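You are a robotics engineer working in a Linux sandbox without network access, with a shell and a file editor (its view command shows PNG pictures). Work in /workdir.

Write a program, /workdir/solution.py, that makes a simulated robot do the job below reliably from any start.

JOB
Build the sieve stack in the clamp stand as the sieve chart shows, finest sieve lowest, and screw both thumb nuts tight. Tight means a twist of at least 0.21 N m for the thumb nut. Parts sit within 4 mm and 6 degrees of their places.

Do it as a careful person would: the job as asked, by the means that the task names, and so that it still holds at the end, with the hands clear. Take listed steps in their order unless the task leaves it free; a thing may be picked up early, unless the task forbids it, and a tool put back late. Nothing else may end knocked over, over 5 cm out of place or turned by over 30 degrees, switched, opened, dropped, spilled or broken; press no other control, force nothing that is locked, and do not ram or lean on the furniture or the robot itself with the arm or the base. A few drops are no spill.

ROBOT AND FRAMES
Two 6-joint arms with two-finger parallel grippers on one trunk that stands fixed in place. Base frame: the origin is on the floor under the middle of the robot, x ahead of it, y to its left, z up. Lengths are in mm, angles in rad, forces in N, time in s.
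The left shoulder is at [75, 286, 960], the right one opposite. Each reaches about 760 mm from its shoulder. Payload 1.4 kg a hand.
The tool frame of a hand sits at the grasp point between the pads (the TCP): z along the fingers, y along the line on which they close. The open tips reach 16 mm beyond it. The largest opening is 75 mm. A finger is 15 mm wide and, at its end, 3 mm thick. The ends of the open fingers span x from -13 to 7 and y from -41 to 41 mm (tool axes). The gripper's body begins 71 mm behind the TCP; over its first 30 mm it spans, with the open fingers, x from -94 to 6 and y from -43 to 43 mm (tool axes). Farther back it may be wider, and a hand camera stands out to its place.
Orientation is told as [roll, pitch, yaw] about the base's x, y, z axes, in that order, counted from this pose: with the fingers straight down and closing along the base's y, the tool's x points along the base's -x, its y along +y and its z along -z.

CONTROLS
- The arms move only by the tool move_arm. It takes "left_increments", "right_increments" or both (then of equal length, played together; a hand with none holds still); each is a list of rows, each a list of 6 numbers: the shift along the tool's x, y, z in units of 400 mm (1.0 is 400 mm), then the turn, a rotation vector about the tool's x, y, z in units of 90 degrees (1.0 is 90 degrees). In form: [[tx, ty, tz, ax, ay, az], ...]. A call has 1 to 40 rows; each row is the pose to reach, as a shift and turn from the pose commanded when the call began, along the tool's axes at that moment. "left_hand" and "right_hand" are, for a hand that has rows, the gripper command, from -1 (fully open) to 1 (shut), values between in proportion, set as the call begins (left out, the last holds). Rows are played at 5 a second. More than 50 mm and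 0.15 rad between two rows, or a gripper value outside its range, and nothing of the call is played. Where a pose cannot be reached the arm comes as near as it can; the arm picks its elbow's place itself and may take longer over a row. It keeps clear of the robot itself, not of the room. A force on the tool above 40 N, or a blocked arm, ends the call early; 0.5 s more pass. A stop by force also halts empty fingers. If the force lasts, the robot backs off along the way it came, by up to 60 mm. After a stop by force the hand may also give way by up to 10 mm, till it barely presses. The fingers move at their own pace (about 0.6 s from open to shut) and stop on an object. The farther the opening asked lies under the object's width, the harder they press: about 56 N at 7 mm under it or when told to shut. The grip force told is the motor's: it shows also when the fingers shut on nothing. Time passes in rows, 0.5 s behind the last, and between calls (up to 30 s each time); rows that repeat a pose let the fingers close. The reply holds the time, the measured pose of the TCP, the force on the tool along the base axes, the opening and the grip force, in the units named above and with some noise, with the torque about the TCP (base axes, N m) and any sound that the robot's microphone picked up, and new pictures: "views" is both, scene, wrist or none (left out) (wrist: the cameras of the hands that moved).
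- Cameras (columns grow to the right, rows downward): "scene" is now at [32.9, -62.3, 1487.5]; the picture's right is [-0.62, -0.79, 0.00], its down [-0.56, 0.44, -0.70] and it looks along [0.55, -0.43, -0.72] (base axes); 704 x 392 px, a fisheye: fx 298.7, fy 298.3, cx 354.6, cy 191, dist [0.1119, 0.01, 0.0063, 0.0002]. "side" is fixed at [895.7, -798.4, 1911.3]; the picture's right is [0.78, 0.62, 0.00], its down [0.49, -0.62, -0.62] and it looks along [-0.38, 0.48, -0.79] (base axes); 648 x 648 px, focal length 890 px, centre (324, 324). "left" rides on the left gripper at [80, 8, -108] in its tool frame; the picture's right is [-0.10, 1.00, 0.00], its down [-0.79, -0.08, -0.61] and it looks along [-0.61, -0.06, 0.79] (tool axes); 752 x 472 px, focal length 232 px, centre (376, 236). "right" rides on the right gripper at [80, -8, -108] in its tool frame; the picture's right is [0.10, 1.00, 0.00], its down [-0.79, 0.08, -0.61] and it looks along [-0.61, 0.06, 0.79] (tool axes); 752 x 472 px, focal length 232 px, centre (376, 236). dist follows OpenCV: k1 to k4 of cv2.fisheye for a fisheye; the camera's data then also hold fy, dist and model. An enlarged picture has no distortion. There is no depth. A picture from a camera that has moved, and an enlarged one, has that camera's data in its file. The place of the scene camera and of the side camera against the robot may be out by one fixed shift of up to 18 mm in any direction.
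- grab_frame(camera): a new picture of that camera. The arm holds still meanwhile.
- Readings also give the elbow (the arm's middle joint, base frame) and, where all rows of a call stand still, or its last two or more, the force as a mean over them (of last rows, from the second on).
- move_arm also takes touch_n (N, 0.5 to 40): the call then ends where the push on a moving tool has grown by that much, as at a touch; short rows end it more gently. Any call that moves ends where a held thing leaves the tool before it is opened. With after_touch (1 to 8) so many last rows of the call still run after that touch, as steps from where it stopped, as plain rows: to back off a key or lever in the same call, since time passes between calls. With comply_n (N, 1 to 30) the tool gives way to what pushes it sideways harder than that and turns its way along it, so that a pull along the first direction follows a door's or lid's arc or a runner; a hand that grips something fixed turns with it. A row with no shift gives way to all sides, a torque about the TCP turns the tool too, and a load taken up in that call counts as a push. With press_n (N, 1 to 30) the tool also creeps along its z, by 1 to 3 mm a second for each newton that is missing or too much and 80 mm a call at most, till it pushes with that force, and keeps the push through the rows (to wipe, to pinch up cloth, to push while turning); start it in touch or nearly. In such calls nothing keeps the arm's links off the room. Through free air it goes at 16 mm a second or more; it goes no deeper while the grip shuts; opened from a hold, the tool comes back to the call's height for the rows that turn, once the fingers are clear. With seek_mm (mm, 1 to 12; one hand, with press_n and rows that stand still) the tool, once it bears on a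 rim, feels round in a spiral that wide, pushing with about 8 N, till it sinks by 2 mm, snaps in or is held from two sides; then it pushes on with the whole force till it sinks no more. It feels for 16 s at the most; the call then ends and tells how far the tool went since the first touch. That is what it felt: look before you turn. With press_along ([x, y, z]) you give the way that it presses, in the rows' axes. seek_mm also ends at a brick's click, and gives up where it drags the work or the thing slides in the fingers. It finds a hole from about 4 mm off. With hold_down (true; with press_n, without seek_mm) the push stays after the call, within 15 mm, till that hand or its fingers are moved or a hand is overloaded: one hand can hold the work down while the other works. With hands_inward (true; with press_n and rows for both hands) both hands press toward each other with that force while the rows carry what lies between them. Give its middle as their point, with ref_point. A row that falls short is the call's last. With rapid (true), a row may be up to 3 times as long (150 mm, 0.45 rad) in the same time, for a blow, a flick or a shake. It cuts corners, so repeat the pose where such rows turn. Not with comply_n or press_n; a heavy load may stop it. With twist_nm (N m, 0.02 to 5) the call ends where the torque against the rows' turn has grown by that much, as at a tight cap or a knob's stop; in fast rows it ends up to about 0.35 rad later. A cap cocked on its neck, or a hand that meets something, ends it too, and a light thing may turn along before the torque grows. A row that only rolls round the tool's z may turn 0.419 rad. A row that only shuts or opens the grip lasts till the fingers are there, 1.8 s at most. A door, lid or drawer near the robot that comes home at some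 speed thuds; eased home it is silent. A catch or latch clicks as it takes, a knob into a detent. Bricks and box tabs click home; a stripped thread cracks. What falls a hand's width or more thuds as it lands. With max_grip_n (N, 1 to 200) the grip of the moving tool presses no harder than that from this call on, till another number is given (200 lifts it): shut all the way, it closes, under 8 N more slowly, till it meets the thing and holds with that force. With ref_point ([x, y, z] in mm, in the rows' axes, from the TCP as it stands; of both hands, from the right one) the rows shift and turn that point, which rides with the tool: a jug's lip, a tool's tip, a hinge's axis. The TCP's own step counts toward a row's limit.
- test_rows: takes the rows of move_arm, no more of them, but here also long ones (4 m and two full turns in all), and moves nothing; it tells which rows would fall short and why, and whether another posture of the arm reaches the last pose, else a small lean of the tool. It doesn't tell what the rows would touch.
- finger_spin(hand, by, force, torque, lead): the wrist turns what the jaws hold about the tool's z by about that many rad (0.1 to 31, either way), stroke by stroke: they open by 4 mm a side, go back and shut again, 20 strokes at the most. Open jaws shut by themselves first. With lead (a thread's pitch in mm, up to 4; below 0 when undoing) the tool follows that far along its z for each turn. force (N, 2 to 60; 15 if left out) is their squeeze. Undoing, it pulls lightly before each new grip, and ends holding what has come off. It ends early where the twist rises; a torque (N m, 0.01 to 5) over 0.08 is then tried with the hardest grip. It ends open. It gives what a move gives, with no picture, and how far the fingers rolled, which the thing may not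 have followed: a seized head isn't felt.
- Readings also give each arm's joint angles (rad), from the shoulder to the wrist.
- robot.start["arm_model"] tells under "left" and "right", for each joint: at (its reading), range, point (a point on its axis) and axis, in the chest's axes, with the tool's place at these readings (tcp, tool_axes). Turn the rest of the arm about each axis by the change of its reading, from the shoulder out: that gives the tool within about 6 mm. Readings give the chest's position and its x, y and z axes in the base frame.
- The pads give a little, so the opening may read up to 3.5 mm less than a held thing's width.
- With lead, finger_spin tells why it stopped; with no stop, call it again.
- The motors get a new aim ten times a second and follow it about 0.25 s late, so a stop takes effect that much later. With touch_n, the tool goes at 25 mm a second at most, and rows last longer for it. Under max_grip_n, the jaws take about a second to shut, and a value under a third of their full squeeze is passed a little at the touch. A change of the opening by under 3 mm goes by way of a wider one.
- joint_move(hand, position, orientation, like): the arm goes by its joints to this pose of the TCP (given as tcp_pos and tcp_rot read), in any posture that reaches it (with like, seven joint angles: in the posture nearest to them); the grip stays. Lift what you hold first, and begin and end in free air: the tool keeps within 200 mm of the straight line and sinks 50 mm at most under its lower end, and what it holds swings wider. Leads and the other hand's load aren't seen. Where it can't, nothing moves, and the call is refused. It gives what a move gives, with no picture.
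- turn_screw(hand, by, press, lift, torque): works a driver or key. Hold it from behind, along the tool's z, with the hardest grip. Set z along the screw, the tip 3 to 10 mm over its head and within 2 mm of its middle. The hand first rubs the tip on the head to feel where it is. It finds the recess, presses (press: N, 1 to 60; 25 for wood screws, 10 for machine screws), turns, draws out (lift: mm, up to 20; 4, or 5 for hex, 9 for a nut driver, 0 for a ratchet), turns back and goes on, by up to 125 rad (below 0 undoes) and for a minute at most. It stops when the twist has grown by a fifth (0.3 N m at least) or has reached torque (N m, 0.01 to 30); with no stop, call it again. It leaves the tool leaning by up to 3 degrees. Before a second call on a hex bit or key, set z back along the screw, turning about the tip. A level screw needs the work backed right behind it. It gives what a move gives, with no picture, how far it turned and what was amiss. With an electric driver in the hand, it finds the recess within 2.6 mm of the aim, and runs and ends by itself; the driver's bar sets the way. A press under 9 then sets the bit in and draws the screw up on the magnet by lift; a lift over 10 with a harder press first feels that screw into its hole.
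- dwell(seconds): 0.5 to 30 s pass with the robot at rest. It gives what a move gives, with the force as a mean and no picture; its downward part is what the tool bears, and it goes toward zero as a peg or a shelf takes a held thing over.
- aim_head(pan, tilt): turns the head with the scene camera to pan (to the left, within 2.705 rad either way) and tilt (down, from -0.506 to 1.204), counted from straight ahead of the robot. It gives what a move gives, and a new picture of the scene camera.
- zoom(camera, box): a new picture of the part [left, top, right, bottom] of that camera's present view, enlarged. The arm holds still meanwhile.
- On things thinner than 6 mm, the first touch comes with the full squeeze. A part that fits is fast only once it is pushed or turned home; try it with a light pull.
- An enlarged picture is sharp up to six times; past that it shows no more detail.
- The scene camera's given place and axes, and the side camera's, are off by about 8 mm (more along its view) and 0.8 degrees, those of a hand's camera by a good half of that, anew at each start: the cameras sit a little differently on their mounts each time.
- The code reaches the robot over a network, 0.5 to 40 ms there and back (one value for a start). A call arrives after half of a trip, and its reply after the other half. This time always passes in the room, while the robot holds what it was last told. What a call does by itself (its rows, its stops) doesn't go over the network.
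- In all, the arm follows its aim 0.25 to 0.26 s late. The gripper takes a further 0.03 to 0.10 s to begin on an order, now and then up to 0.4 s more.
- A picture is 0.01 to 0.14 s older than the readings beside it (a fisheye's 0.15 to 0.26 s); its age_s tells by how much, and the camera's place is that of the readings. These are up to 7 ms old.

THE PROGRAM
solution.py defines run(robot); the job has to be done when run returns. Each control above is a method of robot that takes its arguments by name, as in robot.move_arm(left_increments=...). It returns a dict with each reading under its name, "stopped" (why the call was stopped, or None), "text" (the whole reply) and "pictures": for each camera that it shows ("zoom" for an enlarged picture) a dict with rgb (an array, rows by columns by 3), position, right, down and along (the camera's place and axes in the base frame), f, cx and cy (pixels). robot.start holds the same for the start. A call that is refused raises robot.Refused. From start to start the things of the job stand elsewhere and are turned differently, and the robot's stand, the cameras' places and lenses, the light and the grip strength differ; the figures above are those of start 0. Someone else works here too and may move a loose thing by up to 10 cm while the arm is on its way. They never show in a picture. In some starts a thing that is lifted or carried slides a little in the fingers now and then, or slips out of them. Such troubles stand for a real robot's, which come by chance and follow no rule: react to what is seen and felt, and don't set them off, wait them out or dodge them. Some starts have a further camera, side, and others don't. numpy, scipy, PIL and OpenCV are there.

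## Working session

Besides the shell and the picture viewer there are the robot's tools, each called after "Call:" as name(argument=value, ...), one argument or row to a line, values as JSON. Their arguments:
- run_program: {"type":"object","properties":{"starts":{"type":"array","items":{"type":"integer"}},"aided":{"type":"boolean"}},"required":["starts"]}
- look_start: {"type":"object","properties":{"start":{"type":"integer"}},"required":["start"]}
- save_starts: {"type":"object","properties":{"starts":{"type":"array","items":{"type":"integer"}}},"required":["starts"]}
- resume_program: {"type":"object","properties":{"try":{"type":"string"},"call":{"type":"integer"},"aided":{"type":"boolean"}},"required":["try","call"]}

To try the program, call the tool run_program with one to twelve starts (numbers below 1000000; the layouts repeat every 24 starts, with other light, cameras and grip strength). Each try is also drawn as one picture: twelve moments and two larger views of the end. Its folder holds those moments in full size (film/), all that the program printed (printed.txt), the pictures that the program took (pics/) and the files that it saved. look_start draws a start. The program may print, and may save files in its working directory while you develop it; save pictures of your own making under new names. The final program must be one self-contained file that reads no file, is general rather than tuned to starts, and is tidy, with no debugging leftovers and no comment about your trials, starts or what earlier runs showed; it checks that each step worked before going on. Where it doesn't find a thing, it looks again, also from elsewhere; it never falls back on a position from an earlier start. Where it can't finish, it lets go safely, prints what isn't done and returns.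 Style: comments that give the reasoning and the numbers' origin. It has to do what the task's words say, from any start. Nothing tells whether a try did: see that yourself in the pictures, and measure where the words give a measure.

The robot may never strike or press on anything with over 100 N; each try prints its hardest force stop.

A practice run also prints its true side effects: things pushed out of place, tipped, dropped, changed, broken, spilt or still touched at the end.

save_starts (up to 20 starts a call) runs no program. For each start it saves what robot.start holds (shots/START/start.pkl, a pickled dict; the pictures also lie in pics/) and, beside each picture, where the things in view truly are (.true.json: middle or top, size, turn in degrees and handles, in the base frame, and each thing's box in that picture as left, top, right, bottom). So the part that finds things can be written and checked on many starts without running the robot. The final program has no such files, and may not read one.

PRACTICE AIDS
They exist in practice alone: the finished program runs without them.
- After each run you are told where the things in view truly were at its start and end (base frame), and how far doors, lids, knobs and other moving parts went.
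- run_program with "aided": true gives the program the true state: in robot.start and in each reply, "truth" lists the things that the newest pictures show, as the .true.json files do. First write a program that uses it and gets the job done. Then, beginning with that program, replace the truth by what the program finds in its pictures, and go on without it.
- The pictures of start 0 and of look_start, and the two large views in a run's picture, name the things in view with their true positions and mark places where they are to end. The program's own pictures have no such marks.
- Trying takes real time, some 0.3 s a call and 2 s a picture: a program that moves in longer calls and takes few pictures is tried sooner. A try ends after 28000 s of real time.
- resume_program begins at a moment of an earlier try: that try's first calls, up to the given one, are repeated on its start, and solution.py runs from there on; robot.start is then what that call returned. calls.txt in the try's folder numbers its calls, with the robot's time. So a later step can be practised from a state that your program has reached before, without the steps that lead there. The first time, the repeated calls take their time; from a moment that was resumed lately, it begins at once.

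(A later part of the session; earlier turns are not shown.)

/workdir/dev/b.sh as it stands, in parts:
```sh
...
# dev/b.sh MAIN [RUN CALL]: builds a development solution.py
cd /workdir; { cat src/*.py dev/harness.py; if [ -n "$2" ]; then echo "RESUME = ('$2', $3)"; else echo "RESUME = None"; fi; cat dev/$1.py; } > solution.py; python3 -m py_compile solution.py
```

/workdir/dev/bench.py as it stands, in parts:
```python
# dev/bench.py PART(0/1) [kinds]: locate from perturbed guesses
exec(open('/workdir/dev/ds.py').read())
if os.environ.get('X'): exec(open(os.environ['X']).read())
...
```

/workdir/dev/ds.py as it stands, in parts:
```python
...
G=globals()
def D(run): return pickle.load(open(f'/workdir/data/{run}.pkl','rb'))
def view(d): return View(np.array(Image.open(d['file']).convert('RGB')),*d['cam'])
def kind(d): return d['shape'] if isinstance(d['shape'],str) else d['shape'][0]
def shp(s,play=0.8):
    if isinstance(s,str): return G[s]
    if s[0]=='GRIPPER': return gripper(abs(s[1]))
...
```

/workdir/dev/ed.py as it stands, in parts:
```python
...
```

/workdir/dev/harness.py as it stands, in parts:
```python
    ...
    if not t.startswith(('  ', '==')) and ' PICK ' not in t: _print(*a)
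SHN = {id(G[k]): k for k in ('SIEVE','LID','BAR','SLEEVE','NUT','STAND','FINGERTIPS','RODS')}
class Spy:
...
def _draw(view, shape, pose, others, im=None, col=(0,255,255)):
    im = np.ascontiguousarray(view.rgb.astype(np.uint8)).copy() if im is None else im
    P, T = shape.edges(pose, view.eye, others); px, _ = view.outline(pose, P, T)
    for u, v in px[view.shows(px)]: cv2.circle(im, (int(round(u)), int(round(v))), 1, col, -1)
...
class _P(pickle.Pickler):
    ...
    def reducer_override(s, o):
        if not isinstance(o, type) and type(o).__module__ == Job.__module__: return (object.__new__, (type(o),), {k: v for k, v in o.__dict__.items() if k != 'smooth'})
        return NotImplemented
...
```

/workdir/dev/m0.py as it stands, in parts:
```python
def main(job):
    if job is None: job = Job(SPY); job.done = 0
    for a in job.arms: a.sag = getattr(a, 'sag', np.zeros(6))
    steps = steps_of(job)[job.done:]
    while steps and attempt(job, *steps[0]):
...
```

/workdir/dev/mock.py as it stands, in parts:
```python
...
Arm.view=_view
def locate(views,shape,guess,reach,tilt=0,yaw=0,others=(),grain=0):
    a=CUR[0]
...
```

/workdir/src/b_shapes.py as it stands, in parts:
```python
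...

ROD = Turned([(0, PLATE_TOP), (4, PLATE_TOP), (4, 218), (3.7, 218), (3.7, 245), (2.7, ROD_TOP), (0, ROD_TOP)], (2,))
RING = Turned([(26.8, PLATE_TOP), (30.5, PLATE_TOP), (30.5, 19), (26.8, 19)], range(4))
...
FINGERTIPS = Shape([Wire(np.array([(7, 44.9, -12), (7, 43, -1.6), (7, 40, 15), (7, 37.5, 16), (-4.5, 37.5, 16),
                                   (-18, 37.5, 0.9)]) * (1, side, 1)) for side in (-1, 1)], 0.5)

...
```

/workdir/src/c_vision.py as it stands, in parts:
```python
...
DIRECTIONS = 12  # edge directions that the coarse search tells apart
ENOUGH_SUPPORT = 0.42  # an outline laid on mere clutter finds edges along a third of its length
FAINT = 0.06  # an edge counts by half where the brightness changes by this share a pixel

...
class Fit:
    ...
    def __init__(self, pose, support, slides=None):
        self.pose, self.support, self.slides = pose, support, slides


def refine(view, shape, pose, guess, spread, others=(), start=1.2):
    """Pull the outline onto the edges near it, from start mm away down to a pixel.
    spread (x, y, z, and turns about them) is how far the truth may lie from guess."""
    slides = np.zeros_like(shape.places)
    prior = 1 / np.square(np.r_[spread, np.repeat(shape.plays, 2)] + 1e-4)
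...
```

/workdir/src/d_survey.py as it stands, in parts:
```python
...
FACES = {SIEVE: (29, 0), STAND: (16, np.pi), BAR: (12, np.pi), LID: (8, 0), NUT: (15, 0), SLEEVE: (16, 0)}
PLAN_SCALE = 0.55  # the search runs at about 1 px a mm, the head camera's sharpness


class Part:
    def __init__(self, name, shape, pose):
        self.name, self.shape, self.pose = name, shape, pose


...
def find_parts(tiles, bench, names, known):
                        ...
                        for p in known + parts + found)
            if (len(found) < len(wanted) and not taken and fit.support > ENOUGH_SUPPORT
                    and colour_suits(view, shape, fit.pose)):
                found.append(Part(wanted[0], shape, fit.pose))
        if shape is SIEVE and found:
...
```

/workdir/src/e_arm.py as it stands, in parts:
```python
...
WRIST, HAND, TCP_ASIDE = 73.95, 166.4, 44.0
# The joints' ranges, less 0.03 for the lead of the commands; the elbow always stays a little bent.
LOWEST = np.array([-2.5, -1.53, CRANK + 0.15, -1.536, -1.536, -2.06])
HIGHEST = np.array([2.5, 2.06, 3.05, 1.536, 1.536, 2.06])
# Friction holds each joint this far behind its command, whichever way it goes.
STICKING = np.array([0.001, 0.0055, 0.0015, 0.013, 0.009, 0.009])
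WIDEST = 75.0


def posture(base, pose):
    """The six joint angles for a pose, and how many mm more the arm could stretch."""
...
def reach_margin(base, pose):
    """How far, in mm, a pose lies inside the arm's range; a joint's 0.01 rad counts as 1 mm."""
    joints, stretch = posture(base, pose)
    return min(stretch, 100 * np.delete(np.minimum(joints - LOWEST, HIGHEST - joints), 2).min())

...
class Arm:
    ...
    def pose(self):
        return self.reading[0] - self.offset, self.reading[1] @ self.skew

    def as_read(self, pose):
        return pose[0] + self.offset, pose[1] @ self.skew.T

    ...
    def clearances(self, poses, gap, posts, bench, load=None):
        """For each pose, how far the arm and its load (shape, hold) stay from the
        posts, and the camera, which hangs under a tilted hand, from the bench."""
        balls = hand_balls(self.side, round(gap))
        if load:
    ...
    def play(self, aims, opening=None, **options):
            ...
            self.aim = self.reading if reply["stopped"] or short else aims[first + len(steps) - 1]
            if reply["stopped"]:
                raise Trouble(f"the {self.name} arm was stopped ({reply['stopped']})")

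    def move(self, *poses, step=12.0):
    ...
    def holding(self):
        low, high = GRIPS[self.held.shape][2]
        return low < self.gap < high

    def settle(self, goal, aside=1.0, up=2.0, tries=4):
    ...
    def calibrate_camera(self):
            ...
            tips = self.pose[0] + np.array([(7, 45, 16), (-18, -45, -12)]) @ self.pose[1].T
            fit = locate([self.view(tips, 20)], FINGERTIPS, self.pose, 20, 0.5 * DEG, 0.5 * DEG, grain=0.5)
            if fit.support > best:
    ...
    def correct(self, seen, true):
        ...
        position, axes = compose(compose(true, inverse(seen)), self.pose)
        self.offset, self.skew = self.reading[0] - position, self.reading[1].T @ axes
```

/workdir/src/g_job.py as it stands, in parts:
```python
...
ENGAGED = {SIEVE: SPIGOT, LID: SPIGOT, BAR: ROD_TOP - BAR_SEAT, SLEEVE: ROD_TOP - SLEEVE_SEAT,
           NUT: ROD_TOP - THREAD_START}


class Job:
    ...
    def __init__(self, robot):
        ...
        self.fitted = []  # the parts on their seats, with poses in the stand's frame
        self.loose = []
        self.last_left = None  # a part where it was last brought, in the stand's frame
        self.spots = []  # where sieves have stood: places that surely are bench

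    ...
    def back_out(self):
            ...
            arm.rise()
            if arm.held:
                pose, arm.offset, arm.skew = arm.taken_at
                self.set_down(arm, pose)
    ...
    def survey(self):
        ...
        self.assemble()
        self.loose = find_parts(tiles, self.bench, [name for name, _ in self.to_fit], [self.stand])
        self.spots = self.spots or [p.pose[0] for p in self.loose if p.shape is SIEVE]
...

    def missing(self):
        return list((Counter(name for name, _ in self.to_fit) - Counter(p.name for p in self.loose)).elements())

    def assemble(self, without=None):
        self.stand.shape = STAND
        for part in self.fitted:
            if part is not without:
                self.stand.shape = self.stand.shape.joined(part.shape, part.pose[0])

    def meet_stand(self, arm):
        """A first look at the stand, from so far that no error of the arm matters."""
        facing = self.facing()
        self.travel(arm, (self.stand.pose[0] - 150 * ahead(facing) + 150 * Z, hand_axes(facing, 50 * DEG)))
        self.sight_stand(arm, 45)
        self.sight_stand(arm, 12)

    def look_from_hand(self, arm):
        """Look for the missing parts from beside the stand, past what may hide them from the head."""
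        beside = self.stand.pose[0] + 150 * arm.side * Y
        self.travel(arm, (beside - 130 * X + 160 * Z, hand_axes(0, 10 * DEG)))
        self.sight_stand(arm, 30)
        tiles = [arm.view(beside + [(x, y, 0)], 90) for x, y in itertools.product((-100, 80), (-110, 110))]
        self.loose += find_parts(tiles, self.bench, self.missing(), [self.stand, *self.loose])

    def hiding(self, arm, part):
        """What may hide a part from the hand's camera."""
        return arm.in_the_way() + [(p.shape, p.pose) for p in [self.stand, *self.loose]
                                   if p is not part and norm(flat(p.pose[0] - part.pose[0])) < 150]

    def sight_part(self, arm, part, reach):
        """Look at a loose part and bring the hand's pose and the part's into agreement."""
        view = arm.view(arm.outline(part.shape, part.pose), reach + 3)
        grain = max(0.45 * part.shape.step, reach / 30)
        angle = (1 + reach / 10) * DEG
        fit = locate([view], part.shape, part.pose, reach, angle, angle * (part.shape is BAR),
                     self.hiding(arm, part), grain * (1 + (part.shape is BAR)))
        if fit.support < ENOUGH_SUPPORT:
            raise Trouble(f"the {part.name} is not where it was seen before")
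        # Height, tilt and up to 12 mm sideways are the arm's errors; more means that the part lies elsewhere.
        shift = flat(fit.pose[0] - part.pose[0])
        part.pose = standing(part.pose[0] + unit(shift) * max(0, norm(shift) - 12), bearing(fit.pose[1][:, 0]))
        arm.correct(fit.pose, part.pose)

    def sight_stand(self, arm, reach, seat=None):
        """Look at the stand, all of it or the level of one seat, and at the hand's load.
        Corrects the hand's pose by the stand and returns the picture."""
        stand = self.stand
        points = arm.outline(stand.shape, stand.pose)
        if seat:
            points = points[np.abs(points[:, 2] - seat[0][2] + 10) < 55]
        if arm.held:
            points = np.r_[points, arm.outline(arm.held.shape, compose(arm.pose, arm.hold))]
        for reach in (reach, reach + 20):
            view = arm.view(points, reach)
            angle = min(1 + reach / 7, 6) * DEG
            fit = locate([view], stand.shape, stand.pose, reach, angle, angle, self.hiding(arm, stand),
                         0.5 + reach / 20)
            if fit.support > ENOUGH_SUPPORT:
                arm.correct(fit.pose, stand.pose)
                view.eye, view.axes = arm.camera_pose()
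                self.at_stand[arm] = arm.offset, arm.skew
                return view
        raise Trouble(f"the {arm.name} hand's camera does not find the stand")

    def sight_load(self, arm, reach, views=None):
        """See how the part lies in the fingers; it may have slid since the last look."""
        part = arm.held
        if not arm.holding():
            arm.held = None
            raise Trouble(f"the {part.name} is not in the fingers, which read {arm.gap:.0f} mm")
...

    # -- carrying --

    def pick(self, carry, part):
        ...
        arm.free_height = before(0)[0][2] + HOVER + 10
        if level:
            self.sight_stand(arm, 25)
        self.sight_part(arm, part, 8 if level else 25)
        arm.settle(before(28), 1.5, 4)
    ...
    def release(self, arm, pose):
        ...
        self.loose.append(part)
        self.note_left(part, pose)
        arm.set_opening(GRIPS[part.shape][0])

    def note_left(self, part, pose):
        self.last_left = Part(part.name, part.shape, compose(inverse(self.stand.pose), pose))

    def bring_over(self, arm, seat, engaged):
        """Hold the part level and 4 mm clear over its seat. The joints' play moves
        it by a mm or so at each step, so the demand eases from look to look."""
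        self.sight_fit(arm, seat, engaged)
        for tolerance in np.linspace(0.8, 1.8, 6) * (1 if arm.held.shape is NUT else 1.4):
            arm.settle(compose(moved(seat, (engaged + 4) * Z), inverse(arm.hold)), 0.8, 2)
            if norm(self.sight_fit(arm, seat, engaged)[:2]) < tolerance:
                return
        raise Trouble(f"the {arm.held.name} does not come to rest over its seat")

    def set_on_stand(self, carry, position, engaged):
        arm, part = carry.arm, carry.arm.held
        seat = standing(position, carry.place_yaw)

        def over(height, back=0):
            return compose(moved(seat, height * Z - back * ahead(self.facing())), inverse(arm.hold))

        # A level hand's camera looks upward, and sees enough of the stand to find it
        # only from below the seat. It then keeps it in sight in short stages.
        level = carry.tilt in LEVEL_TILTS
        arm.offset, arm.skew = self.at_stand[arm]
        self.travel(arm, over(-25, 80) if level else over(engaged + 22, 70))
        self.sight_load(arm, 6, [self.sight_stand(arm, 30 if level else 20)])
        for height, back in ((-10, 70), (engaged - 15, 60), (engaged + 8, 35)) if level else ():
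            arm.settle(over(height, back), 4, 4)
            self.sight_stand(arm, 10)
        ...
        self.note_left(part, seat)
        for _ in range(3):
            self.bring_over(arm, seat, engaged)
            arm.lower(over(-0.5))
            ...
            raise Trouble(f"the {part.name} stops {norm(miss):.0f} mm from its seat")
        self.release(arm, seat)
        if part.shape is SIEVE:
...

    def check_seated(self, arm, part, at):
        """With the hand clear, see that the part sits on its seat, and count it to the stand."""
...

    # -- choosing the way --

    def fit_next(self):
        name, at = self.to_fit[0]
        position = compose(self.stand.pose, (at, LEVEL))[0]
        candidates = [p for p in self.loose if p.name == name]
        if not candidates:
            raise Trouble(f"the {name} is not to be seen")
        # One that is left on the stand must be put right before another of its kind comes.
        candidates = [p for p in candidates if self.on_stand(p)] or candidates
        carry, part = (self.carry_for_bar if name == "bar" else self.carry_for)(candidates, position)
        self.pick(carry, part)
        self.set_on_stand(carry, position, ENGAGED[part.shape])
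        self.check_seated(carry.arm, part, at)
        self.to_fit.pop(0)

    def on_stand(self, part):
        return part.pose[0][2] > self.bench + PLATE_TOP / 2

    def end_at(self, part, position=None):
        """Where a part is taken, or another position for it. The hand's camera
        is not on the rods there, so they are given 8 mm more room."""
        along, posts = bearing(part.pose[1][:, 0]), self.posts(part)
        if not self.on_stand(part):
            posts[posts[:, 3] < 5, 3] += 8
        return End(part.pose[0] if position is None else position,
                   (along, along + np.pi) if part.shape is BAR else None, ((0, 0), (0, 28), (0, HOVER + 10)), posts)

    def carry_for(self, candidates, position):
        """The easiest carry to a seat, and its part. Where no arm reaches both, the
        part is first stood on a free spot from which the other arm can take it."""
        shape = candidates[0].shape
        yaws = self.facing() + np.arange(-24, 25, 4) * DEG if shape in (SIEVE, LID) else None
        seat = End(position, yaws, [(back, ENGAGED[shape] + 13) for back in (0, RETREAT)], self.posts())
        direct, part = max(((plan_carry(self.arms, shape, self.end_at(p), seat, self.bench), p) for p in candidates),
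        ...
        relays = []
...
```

```bash
cd /workdir && cat > /tmp/e.py <<'E'
exec(open('/workdir/dev/ed.py').read())
f='src/b_shapes.py'
sub(f,'27.4','27.5',3); sub('src/d_survey.py','27.4','27.5')
sub(f,'ROD = Turned([(0, PLATE_TOP), (4, PLATE_TOP), (4, 218), (3.7, 218), (3.7, 245), (2.7, ROD_TOP), (0, ROD_TOP)], (2,))',
 'ROD = Turned([(0, PLATE_TOP), (3.95, PLATE_TOP), (3.95, 218), (3.7, 218), (3.7, 245), (2.7, ROD_TOP), (0, ROD_TOP)],\n             (2,))')
f='src/c_vision.py'
sub(f,'ENOUGH_SUPPORT = 0.42  # an outline laid on mere clutter finds edges along a third of its length\n',
 'SURE = 0.55  # a true outline finds edges along half to three quarters of its length\n')
sub(f,'''        self.pose, self.support, self.slides = pose, support, slides
''','''        self.pose, self.support, self.slides = pose, support, slides


def chance_support(shape):
    """The support that an outline can find on mere clutter; small and straight ones find the most."""
    return 0.44 if shape in (BAR, SLEEVE, NUT) else 0.34
''')
f='src/d_survey.py'
sub(f,'''    def __init__(self, name, shape, pose):
        self.name, self.shape, self.pose = name, shape, pose
''','''    def __init__(self, name, shape, pose, support=0.0):
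        self.name, self.shape, self.pose, self.support = name, shape, pose, support
''')
sub(f,'fit.support > ENOUGH_SUPPORT','fit.support > 0.42')
sub(f,'Part(wanted[0], shape, fit.pose)','Part(wanted[0], shape, fit.pose, fit.support)')

f='src/e_arm.py'
sub(f,'''# The joints' ranges, less 0.03 for the lead of the commands; the elbow always stays a little bent.''',
'''# The joints' ranges, less 0.03 for the lead of the commands. The elbow
# always stays a little bent, and open enough for the wrist to pass the shoulder.''')
sub(f,'2.06, 3.05,','2.06, 2.9,')
sub(f,'WIDEST = 75.0\n','''WIDEST = 75.0
# Posts (x, y, top, radius) that cover the trunk's beam and the arms' feet on it.
TRUNK = np.array([(0, y, 850, 158) for y in range(-360, 361, 60)] + [(60, y, 1020, 52) for y in (-300, 300)])
''')
sub(f,'''    return min(stretch, 100 * np.delete(np.minimum(joints - LOWEST, HIGHEST - joints), 2).min())''',
'''    return min(stretch, *100 * np.delete(joints - LOWEST, 2), *(100, 100, 250, 100, 100, 100) * (HIGHEST - joints))''')
sub(f,'''a joint's 0.01 rad counts as 1 mm."""''','''0.01 rad count as 1 mm, at the elbow as 2.5."""''')
sub(f,'self.reading[1] @ self.skew\n','self.skew @ self.reading[1]\n')
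sub(f,'pose[1] @ self.skew.T','self.skew.T @ pose[1]')
sub(f,'self.reading[1].T @ axes\n','axes @ self.reading[1].T\n')
sub(f,'''        """For each pose, how far the arm and its load (shape, hold) stay from the
        posts, and the camera, which hangs under a tilted hand, from the bench."""
''','''        """For each pose, how far the arm and its load (shape, hold) stay from the posts
        and the trunk, and the camera, which hangs under a tilted hand, from the bench."""
        posts = np.r_[posts, TRUNK - (*self.offset, 0)]
''')
sub(f,'''            if reply["stopped"]:
                raise''','''            if reply["stopped"]:
                self.held = None if "left the tool" in reply["stopped"] else self.held
                raise''')
sub(f,'''        low, high = GRIPS[self.held.shape][2]
        return low < self.gap < high
''','''        """Whether the fingers' opening still tells of the load."""
        if self.held:
            low, high = GRIPS[self.held.shape][2]
            self.held = self.held if low < self.gap < high else None
        return self.held is not None
''')
sub(f,'locate([self.view(tips, 20)], FINGERTIPS, self.pose, 20, 0.5 * DEG, 0.5 * DEG, grain=0.5)','locate(self.view(tips, 20), FINGERTIPS, self.pose, 20, 0.5 * DEG, 0.5 * DEG)')
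sub('src/b_shapes.py','for side in (-1, 1)], 0.5)','for side in (-1, 1)], 0.7)')

f='src/g_job.py'
sub(f,'''           NUT: ROD_TOP - THREAD_START}
''','''           NUT: ROD_TOP - THREAD_START}
PLAY = 0.8  # about this far a fitted part can slide on the one under it
''')
sub(f,'''        self.spots = []  #''','''        self.empty = []  # a place where a hand has just looked for a part in vain
        self.spots = []  #''')
sub(f,"            if arm.held:\n                pose, arm.offset","            if arm.holding():\n                pose, arm.offset")
cut(f,'        self.loose = find_parts(tiles, self.bench, [name','    def missing','''        empty, self.empty = self.empty, []
        self.loose = find_parts(tiles, self.bench, [name for name, _ in self.to_fit], [self.stand, *empty])
        self.spots = self.spots or [p.pose[0] for p in self.loose if p.shape is SIEVE]
        for arm in self.arms:
            if not arm.calibrated:
                arm.calibrate_camera()
            self.meet_stand(arm)
            if self.last_left and not any(map(self.on_stand, self.loose)):
                self.look_where_left(arm)
            if self.missing():
                self.look_from_hand(arm)

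''')
sub(f,'joined(part.shape, part.pose[0])','joined(part.shape, part.pose[0], PLAY)')
cut(f,'    def assemble(','    def look_from_hand','''    def assemble(self, without=None):
        self.riders = [part for part in self.fitted if part is not without]
        self.stand.shape = STAND
        for part in self.riders:
            self.stand.shape = self.stand.shape.joined(part.shape, part.pose[0], PLAY)

    def meet_stand(self, arm):
        """A look at the whole stand, from so far that no error of the arm matters."""
        facing = self.facing()
        self.travel(arm, (self.stand.pose[0] - 150 * ahead(facing) + 150 * Z, hand_axes(facing, 50 * DEG)))
        if arm not in self.at_stand:
            self.sight_stand(arm, 45, angle=9 * DEG)
        self.sight_stand(arm, 20, angle=3 * DEG)

    def look_where_left(self, arm):
        """The part that was brought last may be on the stand. If there
        then is one too many of its kind, the least clear one was a mistake."""
        part = Part(self.last_left.name, self.last_left.shape, compose(self.stand.pose, self.last_left.pose))
        if self.sight_on_stand(arm, part):
            surplus = part.name not in self.missing()
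            self.loose.append(part)
            if surplus:
                self.loose.remove(min((p for p in self.loose if p.name == part.name), key=lambda p: p.support))

''')
sub(f,'''        self.loose = []
        self.last_left''','''        self.riders = []  # those of them that count to the stand's shape
        self.loose = []
        self.last_left''')
cut(f,'    def sight_part(','    # -- carrying --','''    def sight_part(self, arm, part, reach):
        """Look at a loose part and bring the hand's position and the part's
        into agreement. On the stand it may sit cocked by up to 7 degrees."""
        view = arm.view(arm.outline(part.shape, part.pose), reach + 3)
        tilt = 7 if self.on_stand(part) and part.shape is not BAR else 2
        fit = locate(view, part.shape, part.pose, reach, tilt * DEG, (1 + reach / 8) * DEG * (part.shape is BAR),
                     self.hiding(arm, part))
        if fit.support < chance_support(part.shape):
            self.empty = [Part("nothing", Shape([], 1.0), part.pose)] if reach > 12 else []
            raise Trouble(f"the {part.name} is not where it was seen before")
        # The height and up to 12 mm sideways are the arm's error; more means that the part lies elsewhere.
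        shift = flat(fit.pose[0] - part.pose[0])
        part.pose = standing(part.pose[0] + shift - at_most(shift, 12), bearing(fit.pose[1][:, 0]))
        arm.offset = arm.offset + fit.pose[0] - part.pose[0]

    def sight_stand(self, arm, reach, seat=None, angle=1.5 * DEG):
        """Look at the stand, all of it or the level of one seat, and at the hand's load. Corrects
        the hand's pose by the stand, notes where its parts have slid to, and returns the picture."""
        stand = self.stand
        points = arm.outline(stand.shape, stand.pose)
        if seat:
            points = points[np.abs(points[:, 2] - seat[0][2] + 10) < 55]
        if arm.held:
            points = np.r_[points, arm.outline(arm.held.shape, compose(arm.pose, arm.hold))]
        view = arm.view(points, reach)
        fit = locate_widening(view, stand.shape, stand.pose, reach, angle, angle, self.hiding(arm, stand))
        if fit.support < chance_support(stand.shape):
            raise Trouble(f"the {arm.name} hand's camera does not find the stand")
        arm.correct(fit.pose, stand.pose)
        view.eye, view.axes = arm.camera_pose()
        self.at_stand[arm] = arm.offset, arm.skew
        if fit.support > SURE:
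            for number, part in enumerate(self.riders, len(STAND.bodies)):
                stand.shape.places[number] += fit.slides[number]
                part.pose = moved(part.pose, fit.slides[number])
        return view

    def sight_load(self, arm, reach, view=None):
        """See how the part lies in the fingers; it may have slid since the last look."""
        part = arm.held
        if not arm.holding():
            raise Trouble(f"the {part.name} is not in the fingers, which read {arm.gap:.0f} mm")
        view = view or arm.view(arm.outline(part.shape, compose(arm.pose, arm.hold)), reach + 6)
        fit = locate_widening(view, part.shape, compose(arm.pose, arm.hold), reach, reach * DEG,
                              reach / 3 * DEG * (part.shape is BAR),
                              [(gripper(arm.gap), arm.pose), (self.stand.shape, self.stand.pose)])
        if fit.support < chance_support(part.shape):
            raise Trouble(f"the {part.name} does not lie in the fingers as it was taken")
        arm.hold = compose(inverse(arm.pose), fit.pose)

    def sight_fit(self, arm, seat):
        """How far the held part is from its seat: the bar at its worse hole, all else at its axis."""
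        holes = np.outer((-ROD_X, ROD_X) if arm.held.shape is BAR else 0, X)
        self.sight_load(arm, 3, self.sight_stand(arm, 7, seat))
        position, axes = compose(arm.pose, arm.hold)
        return max(position - seat[0] + holes @ (axes - seat[1]).T, key=lambda miss: norm(miss[:2]))

    def sight_on_stand(self, arm, part):
        """Whether a part that was left on the stand is there. It is given the pose in which it is seen."""
        fit = locate(self.sight_stand(arm, 12, part.pose), part.shape, part.pose, 6, 7 * DEG,
                     3 * DEG * (part.shape is BAR), self.hiding(arm, part))
        part.support = fit.support
        if fit.support > chance_support(part.shape):
            part.pose = fit.pose
        return part.pose is fit.pose

''')
sub(f,'''        if level:
            self.sight_stand(arm, 25)
        self.sight_part(arm, part, 8 if level else 25)''','''        if self.on_stand(part):
            self.sight_stand(arm, 20)
        self.sight_part(arm, part, 8 if self.on_stand(part) else 25)''')
sub(f,'''        self.note_left(part, pose)
        arm.set_opening(GRIPS[part.shape][0])

    def note_left(self, part, pose):
        self.last_left = Part(part.name, part.shape, compose(inverse(self.stand.pose), pose))
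''','''        self.note_left(part, pose)
        arm.set_opening(GRIPS[part.shape][0])

    def note_left(self, part, pose):
        at = compose(inverse(self.stand.pose), pose)
        self.last_left = Part(part.name, part.shape, at) if at[0][2] > PLATE_TOP / 2 else None
''')
cut(f,'    def bring_over(','    def set_on_stand','''    def bring_over(self, arm, seat, engaged):
        """Hold the part level and 4 mm clear over its seat. The joints' play moves
        it by a mm or so at each step, so the demand eases from look to look."""
        self.sight_fit(arm, seat)
        for tolerance in np.linspace(0.8, 1.6, 8) * (1 if arm.held.shape is NUT else 1.4):
            arm.settle(compose(moved(seat, (engaged + 4) * Z), inverse(arm.hold)), 0.8, 2)
            if norm(self.sight_fit(arm, seat)[:2]) < tolerance:
                return
        raise Trouble(f"the {arm.held.name} does not come to rest over its seat")

    def lower_onto(self, arm, seat, engaged):
        """Lower the part till it is surely guided and can drop the last bit by itself; pressed
        home it would shift the stack or rock the bar. What the camera judges least well
        is distance, so a part that catches is next tried a little nearer and farther."""
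        for farther in (0, 0, -1.2, 1.2):
            aim = moved(seat, farther * ahead(heading(arm.pose[1])))
            self.bring_over(arm, aim, engaged)
            arm.lower(compose(moved(aim, engaged / 10 * Z), inverse(arm.hold)))
            miss = self.sight_fit(arm, seat)
            if miss[2] < max(2.5, engaged / 2) and norm(miss[:2]) < 6:
                return
            arm.rise()
        raise Trouble(f"the {arm.held.name} stops {norm(miss):.0f} mm from its seat")

''')
sub(f,'self.sight_load(arm, 6, [self.sight_stand(arm, 30 if level else 20)])','self.sight_load(arm, 5, self.sight_stand(arm, 20, angle=2 * DEG))')
cut(f,'''        for _ in range(3):
            self.bring_over''','        self.release(arm, seat)','        self.lower_onto(arm, seat, engaged)\n')
cut(f,'    def check_seated(','    def on_stand(','''    # -- choosing the way --

    def fit_next(self):
        name, at = self.to_fit[0]
        position = compose(self.stand.pose, (at, LEVEL))[0]
        if SHAPES[name] in (SIEVE, LID) and self.fitted:
            # The play in the sieve below is used to bring the stack back to the stand's axis.
            aside = flat(self.stand.pose[1] @ self.fitted[-1].pose[0])
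            position = position + aside - at_most(aside, PLAY)
        candidates = [p for p in self.loose if p.name == name]
        if not candidates:
            raise Trouble(f"the {name} is not to be seen")
        # One that is left on the stand must be put right before another of its kind comes.
        candidates = [p for p in candidates if self.on_stand(p)] or candidates
        part = candidates[0]
        if not self.sits(part, position):
            carry, part = (self.carry_for_bar if name == "bar" else self.carry_for)(candidates, position)
            self.pick(carry, part)
            self.set_on_stand(carry, position, ENGAGED[part.shape])
            if not (self.sight_on_stand(carry.arm, part) and self.sits(part, position)):
                raise Trouble(f"the {name} does not sit on its seat")
        self.loose.remove(part)
        seen = compose(inverse(self.stand.pose), part.pose)[0]
        self.fitted.append(Part(name, part.shape, (at + at_most(flat(seen - at), 2.5), LEVEL)))
        self.last_left = None
        self.to_fit.pop(0)
        self.assemble()

    def sits(self, part, position):
        """A part that has missed its rim or rod stands at least 3 mm too high, leans
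        by 6 degrees or lies over 10 mm aside; a bar may also lie across the rods' line."""
        miss = part.pose[0] - position
        across = part.shape is BAR and abs(part.pose[1][:, 0] @ self.stand.pose[1][:, 1]) > 0.1
        return abs(miss[2]) < 2.2 and norm(miss) < 7 and lean(part.pose[1]) < 5 * DEG and not across

''')
open('/workdir/src/c_vision.py','a').write('''def locate_widening(view, shape, guess, reach, tilt, yaw, others):
    """Like locate, but where the find is not sure, a search twice as wide gets its chance too."""
    fit = locate(view, shape, guess, reach, tilt, yaw, others)
    if fit.support > SURE:
        return fit
    wider = locate(view, shape, guess, min(2 * reach + 6, 55), min(2.5 * tilt, 12 * DEG), min(2.5 * yaw, 12 * DEG),
                   others)
    return wider if wider.support > fit.support + 0.03 else fit


''')
f='src/h_nuts.py'
sub(f,'''        fit = locate([view], NUT, nut.pose, 2.5, 0.5 * DEG, 0, self.job.hiding(self.arm, nut), 0.4)
        if fit.support < ENOUGH_SUPPORT:''','''        fit = locate(view, NUT, nut.pose, 2.5, 0.5 * DEG, 0, self.job.hiding(self.arm, nut))
        if fit.support < chance_support(NUT):''')
sub(f,'''        arm = self.arm
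        self.job.sight_stand(arm, 15, self.place())
        return turn_vector(arm.pose[1] @ (arm.reading[1] @ self.at_start[1]).T)[2] > 5 * DEG''','''        self.job.sight_stand(self.arm, 15, self.place(), 3 * DEG)
        return turn_vector(self.arm.skew @ self.at_start[1].T)[2] > 5 * DEG''')
# harness
f='dev/harness.py'
sub(f,",'FINGERTIPS','RODS')",",'FINGERTIPS')")
sub(f,'P, T = shape.edges','P, T, _ = shape.edges')
sub(f,"if k != 'smooth'","if k not in ('smooth', 'maps')")
cut(f,'def locate(views','def tr(','''def locate(v, shape, guess, reach, tilt, yaw=0.0, others=()):
    t0 = time.time(); fit = _locate(v, shape, guess, reach, tilt, yaw, others)
    nm = SHN.get(id(shape), 'ASM'); extra = ''; drawn = shape
    at = np.zeros(3) if nm not in ('ASM', 'STAND') else Z * np.clip(v.eye[2] - 50 - guess[0][2], 0, 240)
    if nm == 'ASM' and fit.slides is not None:
        drawn = Shape(shape.bodies, shape.step, (), shape.places + fit.slides); extra = f'top {(guess[1] @ drawn.places[min(len(drawn.places) - 1, 11)])[:2]}'
    print(f'  {SPY.n} {nm} r{reach:g} s{fit.support:.2f} d', fit.pose[0] + fit.pose[1] @ at - guess[0] - guess[1] @ at, 'a', turn_vector(fit.pose[1] @ guess[1].T) / DEG, extra, f'{time.time()-t0:.1f}s')
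    im = _draw(v, drawn, fit.pose, others, _last[1] if _last[0] == SPY.n else None, (255,0,255) if _last[0] == SPY.n else (0,255,255)); _last[:] = SPY.n, im
    Image.fromarray(im[::-1, ::-1]).save(f'f{SPY.n:04d}.jpg', quality=80)
    FITS.append(dict(n=SPY.n, sum=int(v.rgb.astype(np.int64).sum()), cam=(v.eye, v.axes, v.f, v.centre), shape=_desc(shape), guess=guess, reach=reach, tilt=tilt, yaw=yaw, others=[(_desc(s), p) for s, p in others], pose=fit.pose, support=fit.support, slides=fit.slides))
    return fit
def _desc(s):
    if id(s) in SHN: return SHN[id(s)]
    if type(s.bodies[0]) is Hull:
        P = s.bodies[1].planes; return ('GRIPPER', 2 * P[np.argmin(P[:, 1]), 3])
    return ('ASM', [(next(k for k in SHN.values() if G[k].bodies[0] is b), at.copy()) for b, at in zip(s.bodies[4:], s.places[4:])])
''')
sub('dev/m0.py',"    for a in job.arms: a.sag = getattr(a, 'sag', np.zeros(6))\n","    else: job.assemble()\n")
sub('dev/ds.py',"def D(run): return pickle.load(open(f'/workdir/data/{run}.pkl','rb'))","""def D(run):
    if not os.path.exists(f'/workdir/data/{run}.pkl'):
        P={int(np.array(Image.open(f).convert('RGB')).astype(np.int64).sum()):f for f in glob.glob(f'/workdir/runs/{run}/pics/*zoom.png')}
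        pickle.dump([d|dict(file=P.get(d['sum'])) for d in pickle.load(open(f'/workdir/runs/{run}/fits.pkl','rb'))],open(f'/workdir/data/{run}.pkl','wb'))
    return pickle.load(open(f'/workdir/data/{run}.pkl','rb'))""")
E
python3 /tmp/e.py && cat dev/mock.py dev/mk.sh dev/tsurvey.py; grep -n "ENOUGH\|RODS\|Shifted" src/*.py
```

```text
# dry run of the whole program on the 24 layouts: joint model + perfect vision. usage: mock.py seed layouts...
exec(open('/workdir/dev/v.py').read())
sys.path.insert(0,'/workdir/dev'); from lay import layout
import traceback
D=np.array([1,5.5,1.5,13,9,9])*1e-3
class Robot:
    class Refused(Exception): pass
    def __init__(s,n,rng):
        s.start=pickle.load(open(f'/workdir/shots/{n}/start.pkl','rb')); s.rng=rng; s.n=0; s.t=0; s.worst={}
        s.aim={h:reading(s.start,h) for h in('left','right')}; s.pose=dict(s.aim); s.gap=dict(left=75,right=75)
        s.base=dict(left=ARM_BASE,right=ARM_BASE*(1,-1,1)); s.q={h:posture(s.base[h],s.aim[h])[0] for h in s.aim}
        s.shift=rng.normal(0,9,3)
        s.err={h:(rng.normal(0,4,3)-s.shift,turn(rng.normal(0,1,3)*(3,1.5,3.5)*DEG)) for h in s.aim}
    def true(s,h,p=None): p=p or s.pose[h]; return p[0]-s.err[h][0],p[1]@s.err[h][1]
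    def move_arm(s,**k):
        h='left' if 'left_increments' in k else 'right'; a0=s.aim[h]; s.n+=1; arm=JOB.arms[h=='right']; out={}
        for r in k[h+'_increments']:
            a=compose(a0,(np.array(r[:3])*400,turn(np.array(r[3:])*90*DEG)))
            assert norm(a[0]-s.aim[h][0])<50 and norm(turn_vector(a[1]@s.aim[h][1].T))<.15
            s.aim[h]=a; s.t+=.2
            c=posture(s.base[h],(a[0]+s.rng.normal(0,.55,3),a[1]))[0]; s.q[h]=np.clip(s.q[h],c-D,c+D); s.pose[h]=links(s.base[h],s.q[h])[1]
            if JOB.stand and STEP[0][:3] not in('run','scr'):
                P=JOB.posts(); t=s.true(h)
                P=P[norm(P[:,:3]-t[0])>42] if STEP[0][-3:]!='bar' else posts_of([Part('',STAND,JOB.stand.pose)])
                c=arm.clearances([t],s.gap[h],P,JOB.bench)[0]
                if c<s.worst.get(STEP[0],(0,))[0]: s.worst[STEP[0]]=(round(c),(t[0]-JOB.stand.pose[0]).round(),(arm.offset-s.err[h][0]).round(),[f.name for f in traceback.extract_stack()[-7:-3] if f.name not in('settle','g','fit_next')][-2:])
        s.t+=.5
        if h+'_hand' in k:
            o=(1-k[h+'_hand'])/2*75; nm=STEP[0].split()[-1]
            s.gap[h]=35 if abs(o-42)<.1 else o if o>1 else dict(lid=23,bar=23,sleeve=19).get(nm,27)
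        e=Rotation.from_matrix(s.pose[h][1]@FINGERS_DOWN).as_euler('xyz')
        return {h+'_tcp_pos':s.pose[h][0].round(1),h+'_tcp_rot':e.round(3),h+'_finger_gap':s.gap[h],h+'_wrist_torque':[0,0,.5*(s.gap[h]==27)],'stopped':None}
STEP=['']; CUR=[None]
class V: pass
def _view(arm,points,margin):
    CUR[0]=arm; R.n+=1; R.t+=.8
    c=compose(arm.mount,inverse(arm.pose)); p=c[0]+points@c[1].T
    if not arm.camera.shows(arm.camera.pixels(p)).any(): raise Trouble('looks past')
    return V()
Arm.view=_view
def locate(views,shape,guess,reach,tilt=0,yaw=0,others=(),grain=0):
    a=CUR[0]
    if shape is FINGERTIPS or a.held and shape is a.held.shape: return Fit(guess,1)
    if shape is NUT and reach==2.5: return Fit(moved(guess,-min(1,guess[0][2]-JOB.stand.pose[0][2]-NUT_SEAT)*Z),1)
    p=compose(compose(a.pose,inverse(R.true(a.name))),guess); return Fit((p[0],turn(turn_vector(p[1]))),1)
Job.head_tiles=lambda j,pan:None
def bench_height(t): return 775+R.shift[2]
def find_parts(tiles,bench,names,known):
    if names==['stand']: return [Part('stand',STAND,standing(S+R.shift,np.pi/2))]
    return [p for p in PARTS if p.name in names and (p in JOB.loose or not JOB.at_stand)]
_pick=Job.pick
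def g(j,c,p): OUT.append(f"{p.name[:3].strip()}:{c.arm.name[0]}{c.tilt/DEG:.0f}/{c.pick_yaw/DEG:.0f}/{c.place_yaw/DEG:.0f}:{c.ease:.0f}" if c.ease<8 or VERB else f"{c.arm.name[0]}{c.tilt/DEG:.0f}"); _pick(j,c,p)
Job.pick=g
_reh=Swing.rehearse
def reh(s): OUT.append(f'{s.arm.name[0]}~{np.ptp(s.yaws)/DEG:.0f}'); _reh(s)
Swing.rehearse=reh
_print=print
TRIES=int(os.environ.get('T',1))
def print(t): t.startswith('A nut') or OUT.append('\n   '+t[10:]+str([(f.name,f.lineno) for f in traceback.extract_tb(sys.exc_info()[2]) if 'g_job' in f.filename or 'h_nuts' in f.filename][-2:]))
VERB=os.environ.get('V')
names=list(BANDS)+['lid','bar','sleeve','sleeve','nut','nut']
for n in list(map(int,sys.argv[2:])) or range(24):
    R=Robot(n,np.random.default_rng(n+100*int(sys.argv[1]))); L=layout(n); st=[t for t in L if t['name']=='clamp stand']
    S=np.array([*st[0]['centre'][:2],775.]) if st else np.array({7:(565,60,775.),11:(515,-40,775.),16:(515,-90,775.)}[n])
    T=[t for k in('pan','test sieve','sieve lid','clamp bar','sleeve','nut') for t in L if k in t['name']]
    PARTS=[Part(k,SHAPES[k],moved(tpose(t),R.shift)) for k,t in zip(names,T)]; OUT=[]; JOB=Job(R); t0=time.time()
    for what,step in steps_of(JOB):
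        STEP[0]=what
        if not attempt(JOB,what,step): break
    _print(n,S[:2],' '.join(OUT),f'| {R.n} calls {time.time()-t0:.0f}s',{k[8:]:v for k,v in R.worst.items()},flush=True)
#!/bin/bash
cd /workdir; python3 dev/mock.py $1 $(seq 0 11) > /tmp/a.txt 2>&1 & python3 dev/mock.py $1 $(seq 12 23) > /tmp/b.txt 2>&1; wait; cat /tmp/a.txt /tmp/b.txt | cut -c1-300
exec(open('/workdir/dev/v.py').read())
sys.path.insert(0,'/workdir/dev'); from lay import layout
np.set_printoptions(legacy='1.25')
ims=[]
for s in (1,3,5,7,9,12,14,17,18,22):
    DEBUG=s in(1,12)
    F=sorted(glob.glob(f'runs/014_start{s}/pics/*zoom.png'))[2:]
    t0=time.time(); T=[View.of(lp(f)) for f in F]; parts,b=find_parts(T); dt=time.time()-t0
    TT=pickle.load(open(f'runs/014_start{s}/log.pkl','rb'))[-1][2]['truth']; TT=TT+[t for t in layout(s) if t['name']=='clamp stand']
    names=list(BANDS)+['lid','bar','sleeve','sleeve','nut','nut','stand']; E=[];bad=[]
    for t,n in zip(TT,names):
        c=[p.pose[0]-tpose(t)[0] for p in parts if p.name==n]
        if c and min(map(norm,c))<45: E.append(min(c,key=norm))
        else: bad.append(n)
    print('\n'*DEBUG,s,len(parts),round(b,1),'err',np.mean(E,0),np.abs(E-np.mean(E,0)).max(0),bad,[round(bearing(p.pose[1][:,0])/DEG,1) for p in parts if p.shape is STAND],round(dt,1))
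    if s in(1,12):
        v=plan_view(T,b); im=draw(v,[(p.shape,p.pose,(),(0,255,255)) for p in parts],s=2); ims.append(around(v,im,[p for p in parts if p.shape is STAND][0].pose[0]-[40,50,0],900,760,2,False))
tile(ims,nc=2)
```

```bash
cd /workdir && cat > /tmp/e.py <<'E'
exec(open('/workdir/dev/ed.py').read())
f='src/g_job.py'
sub(f,'''        facing = self.facing()
        self.travel(arm, (self.stand.pose[0] - 150 * ahead(facing) + 150 * Z, hand_axes(facing, 50 * DEG)))
        if arm not in self.at_stand:
            self.sight_stand(arm, 45, angle=9 * DEG)
        self.sight_stand(arm, 20, angle=3 * DEG)
''','''        facing = self.facing()
        arm.offset, arm.skew = np.zeros(3), LEVEL
        self.travel(arm, (self.stand.pose[0] - 150 * ahead(facing) + 150 * Z, hand_axes(facing, 50 * DEG)))
        self.sight_stand(arm, 45, angle=9 * DEG)
        self.sight_stand(arm, 10, angle=3 * DEG)
''')
f='dev/mock.py'
sub(f,'p[1]@s.err[h][1]','s.err[h][1]@p[1]')
sub(f,"def locate(views,shape,guess,reach,tilt=0,yaw=0,others=(),grain=0):","def locate(view,shape,guess,reach,tilt=0,yaw=0,others=()):")
sub(f,"turn(turn_vector(p[1]))),1)","turn(turn_vector(p[1]))),1,0*shape.places)")
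sub(f,"if not arm.camera.shows(arm.camera.pixels(p)).any()","if arm.camera.shows(arm.camera.pixels(p)).sum()<min(15,len(p))")
f='dev/tsurvey.py'
sub(f,"parts,b=find_parts(T)","b=bench_height(T); parts=find_parts(T,b,['stand'],[]); parts+=find_parts(T,b,[n for n,_ in SEATS],parts)")
sub(f,"round(dt,1))","round(dt,1),[(p.name,round(p.support,2)) for p in parts if p.support<.58])")
sub(f,"print('\\n'*DEBUG,s","print(s")
E
python3 /tmp/e.py; export OMP_NUM_THREADS=1 OPENBLAS_NUM_THREADS=1; (python3 dev/tsurvey.py > /tmp/o1 2>&1 &); python3 dev/mock.py 1 3 5 13 14 16 11 | cut -c1-400; sleep 5; cat /tmp/o1
```

```text
3 [465.  60.] l38 l38 r38 l38 l38 r38 l38 r38 r38 r76 r38 l40 r38 r46 r~127 l~127 r~127 | 500 calls 34s {}
5 [465.  10.] l38 l38 r38 l38 l38 r38 l38 r38 r38 r78 l40 r44 r38 r46 r~127 l~132 r~132 | 497 calls 31s {}
13 [465. -90.] l38 l38 r38 l38 r38 r38 l38 r38 l38 l78 r38 r38 r38 r38 r~127 l~117 r~127 | 497 calls 31s {}
14 [ 515. -140.] r38 r38 r38 r40 r38 r38 r38 r38 r38 l78 r38 r38 r38 r38 r~132 r~112 r~132 | 488 calls 31s {}
16 [515. -90.] l38 l38 r38 l44 r38 r38 l46 r38 r38 l78 r38 l46 r38 r44 r~127 l~112 r~127 | 517 calls 30s {}
11 [515. -40.] l38 l38 r38 l38 r38 r38 l38 r38 r38 l78 r38 l40 r38 r42 r~127 l~122 r~127 | 514 calls 33s {}
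1 14 785.6 err [-3.93 13.23 10.69] [2.18 1.64 0.43] [] [90.3] 6.7 []
3 14 790.2 err [15.16  3.03 15.25] [2.52 2.45 0.43] [] [90.3] 6.7 [('stand', 0.58)]
5 14 773.6 err [13.33 10.61 -1.31] [2.83 2.09 0.43] [] [90.1] 7.1 [('stand', 0.56), ('nut', 0.57)]
7 14 786.8 err [11.16  3.78 11.9 ] [3.98 4.15 0.42] [] [91.2] 6.6 [('2 mm sieve', 0.56)]
9 14 781.7 err [ 7.94 18.81  6.81] [5.24 3.19 0.43] [] [90.9] 6.3 []
12 14 782.8 err [13.37  4.47  7.89] [1.69 2.74 0.43] [] [90.4] 6.4 []
14 14 782.2 err [-0.15  0.81  7.32] [6.07 4.17 0.43] [] [90.9] 6.3 [('stand', 0.5), ('0.25 mm sieve', 0.57), ('nut', 0.53)]
17 14 765.6 err [ 9.91  3.15 -9.37] [3.41 2.58 0.43] [] [91.0] 6.3 []
18 14 773.5 err [22.72 -7.38 -1.47] [2.15 2.74 0.43] [] [90.1] 6.5 [('nut', 0.56)]
22 14 784.5 err [ 0.24 -0.76  9.57] [4.56 2.35 0.43] [] [89.0] 6.2 []
```

```bash
cd /workdir && python3 - <<'E'
exec(open('/workdir/dev/ed.py').read())
f='src/d_survey.py'
sub(f,'fit.support > 0.42','fit.support > SPOTTED')
sub(f,"head camera's sharpness\n","head camera's sharpness\nSPOTTED = 0.44  # the support that chance can give somewhere on a whole bench\n")
E
dev/b.sh m0
```

```text
(no output)
```

Call:
run_program(
  starts=[50,53],
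)

```text
start 50: the program ran to its end; ended at 938 s after 620 calls; force stops 0; side effects: sieve on the floor; sieve on the floor; sieve lid is still touched; picture: runs/034_start50/film.png
truly, at the start (base frame, mm): sieve pan middle [608.0, 46.0, 790.0], turned 169.0 degrees; test sieve middle [516.0, 44.0, 790.0], turned 92.0 degrees; test sieve middle [594.0, -392.0, 790.0], turned 106.0 degrees; test sieve middle [577.0, 159.0, 790.0], turned 31.0 degrees; test sieve middle [470.0, -69.0, 790.0], turned -88.0 degrees; test sieve middle [564.0, -280.0, 790.0], turned 106.0 degrees; test sieve middle [475.0, 131.0, 790.0], turned 66.0 degrees; sieve lid middle [410.0, -324.0, 786.0], turned 77.0 degrees; clamp bar middle [418.0, -194.0, 781.0], turned -97.0 degrees; spacer sleeve middle [423.0, 53.0, 783.0], turned 28.0 degrees; spacer sleeve middle [470.0, -168.0, 783.0], turned -69.0 degrees; thumb nut middle [483.0, -271.0, 782.0], turned -162.0 degrees; thumb nut middle [403.0, -397.0, 782.0], turned -148.0 degrees; clamp stand middle [565.0, -90.0, 898.0], turned -90.0 degrees
truly, at the end (base frame, mm): sieve pan middle [475.0, -58.0, 804.0], turned 60.0 degrees; test sieve middle [450.0, -46.0, 804.0], turned 63.0 degrees; test sieve middle [420.0, -32.0, 804.0], turned 57.0 degrees; test sieve middle [399.0, -18.0, 804.0], turned 56.0 degrees; test sieve middle [376.0, -2.0, 804.0], turned -118.0 degrees; test sieve middle [315.0, 38.0, 15.0], turned 134.0 degrees; test sieve middle [-328.0, 826.0, 15.0], turned 5.0 degrees; sieve lid middle [119.0, 131.0, 58.0], turned -93.0 degrees; clamp bar middle [536.0, -83.0, 800.0], turned 63.0 degrees; spacer sleeve middle [430.0, 62.0, 783.0], turned 24.0 degrees; spacer sleeve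 middle [510.0, -135.0, 814.0], turned -93.0 degrees; thumb nut middle [483.0, -271.0, 782.0], turned -162.0 degrees; thumb nut middle [403.0, -397.0, 782.0], turned -148.0 degrees
truly, parts that move: low spot switch turns from -18 (shut) to 18 (open) degrees: 18 at the start, 18 to 18 on the way, 18 at the end; high spot switch turns from -18 (shut) to 18 (open) degrees: 18 at the start, 18 to 18 on the way, 18 at the end; light bar switch turns from -18 (shut) to 18 (open) degrees: 18 at the start, 18 to 18 on the way, 18 at the end
153 Could not fit the 1 mm sieve: the 1 mm sieve is not where it was seen before.
462 Could not fit the sleeve: the sleeve stops 26 mm from its seat.
565 Could not fit the sleeve: the sleeve stops 27 mm from its seat.
592 Could not fit the sleeve: the left hand's camera does not find the stand.
605 Could not fit the sleeve: the left hand's camera does not find the stand.
618 Could not fit the sleeve: the left hand's camera does not find the stand.
left 8
calls 620 t 938.2 wall 1079 {'move_arm': (393, 639), 'aim_head': (6, 12), 'zoom': (221, 179)}

start 53: the program ran to its end; ended at 1503 s after 904 calls; force stops 0; side effects: none; picture: runs/034_start53/film.png
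truly, at the start (base frame, mm): sieve pan middle [473.0, 147.0, 790.0], turned -14.0 degrees; test sieve middle [323.0, 139.0, 790.0], turned 2.0 degrees; test sieve middle [420.0, -257.0, 790.0], turned -109.0 degrees; test sieve middle [408.0, 237.0, 790.0], turned 23.0 degrees; test sieve middle [348.0, 46.0, 790.0], turned -70.0 degrees; test sieve middle [470.0, -136.0, 790.0], turned -92.0 degrees; test sieve middle [310.0, 231.0, 790.0], turned -132.0 degrees; sieve lid middle [321.0, -207.0, 786.0], turned 28.0 degrees; clamp bar middle [315.0, -78.0, 781.0], turned -90.0 degrees; spacer sleeve middle [481.0, 254.0, 783.0], turned 93.0 degrees; spacer sleeve middle [326.0, -282.0, 783.0], turned 143.0 degrees; thumb nut middle [369.0, -112.0, 782.0], turned -101.0 degrees; thumb nut middle [393.0, -187.0, 782.0], turned 72.0 degrees; clamp stand middle [465.0, 10.0, 898.0], turned -90.0 degrees; sieve chart middle [584.0, -85.0, 803.0], turned -92.0 degrees
truly, at the end (base frame, mm): sieve pan middle [438.0, -18.0, 804.0], turned 25.0 degrees; test sieve middle [439.0, -18.0, 828.0], turned -15.0 degrees; test sieve middle [439.0, -18.0, 852.0], turned -77.0 degrees; test sieve middle [439.0, -18.0, 876.0], turned 55.0 degrees; test sieve middle [438.0, -19.0, 900.0], turned -99.0 degrees; test sieve middle [439.0, -18.0, 924.0], turned -73.0 degrees; test sieve middle [439.0, -18.0, 948.0], turned -100.0 degrees; sieve lid middle [439.0, -18.0, 968.0], turned 47.0 degrees; clamp bar middle [438.0, -19.0, 985.0], turned 120.0 degrees; spacer sleeve middle [467.0, -68.0, 999.0], turned 70.0 degrees; spacer sleeve middle [409.0, 32.0, 1000.0], turned 163.0 degrees; thumb nut middle [408.0, 32.0, 1021.0], turned -88.0 degrees; thumb nut middle [467.0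, -68.0, 1014.0], turned 131.0 degrees
truly, parts that move: low spot switch turns from -18 (shut) to 18 (open) degrees: 18 at the start, 18 to 18 on the way, 18 at the end; light bar switch turns from -18 (shut) to 18 (open) degrees: 18 at the start, 18 to 18 on the way, 18 at the end
67 Could not fit the pan: the left hand's camera does not find the stand.
466 Could not fit the sleeve: the sleeve does not come to rest over its seat.
676 Could not run the right nut down: the right arm was stopped (stopped in row 26 (right hand): the held thing left the tool; the commanded pose is now the measured one).
857 Could not screw the left nut tight: the right arm was stopped (stopped in row 7 (right hand): the held thing left the tool; the commanded pose is now the measured one).
869 Could not screw the left nut tight: the left arm has no free way.
880 Could not screw the left nut tight: the left arm has no free way.
891 Could not screw the left nut tight: the left arm has no free way.
902 Could not screw the left nut tight: the left arm has no free way.
left 4
calls 904 t 1503.2 wall 1800 {'move_arm': (595, 1206), 'aim_head': (8, 14), 'zoom': (301, 245)}
```

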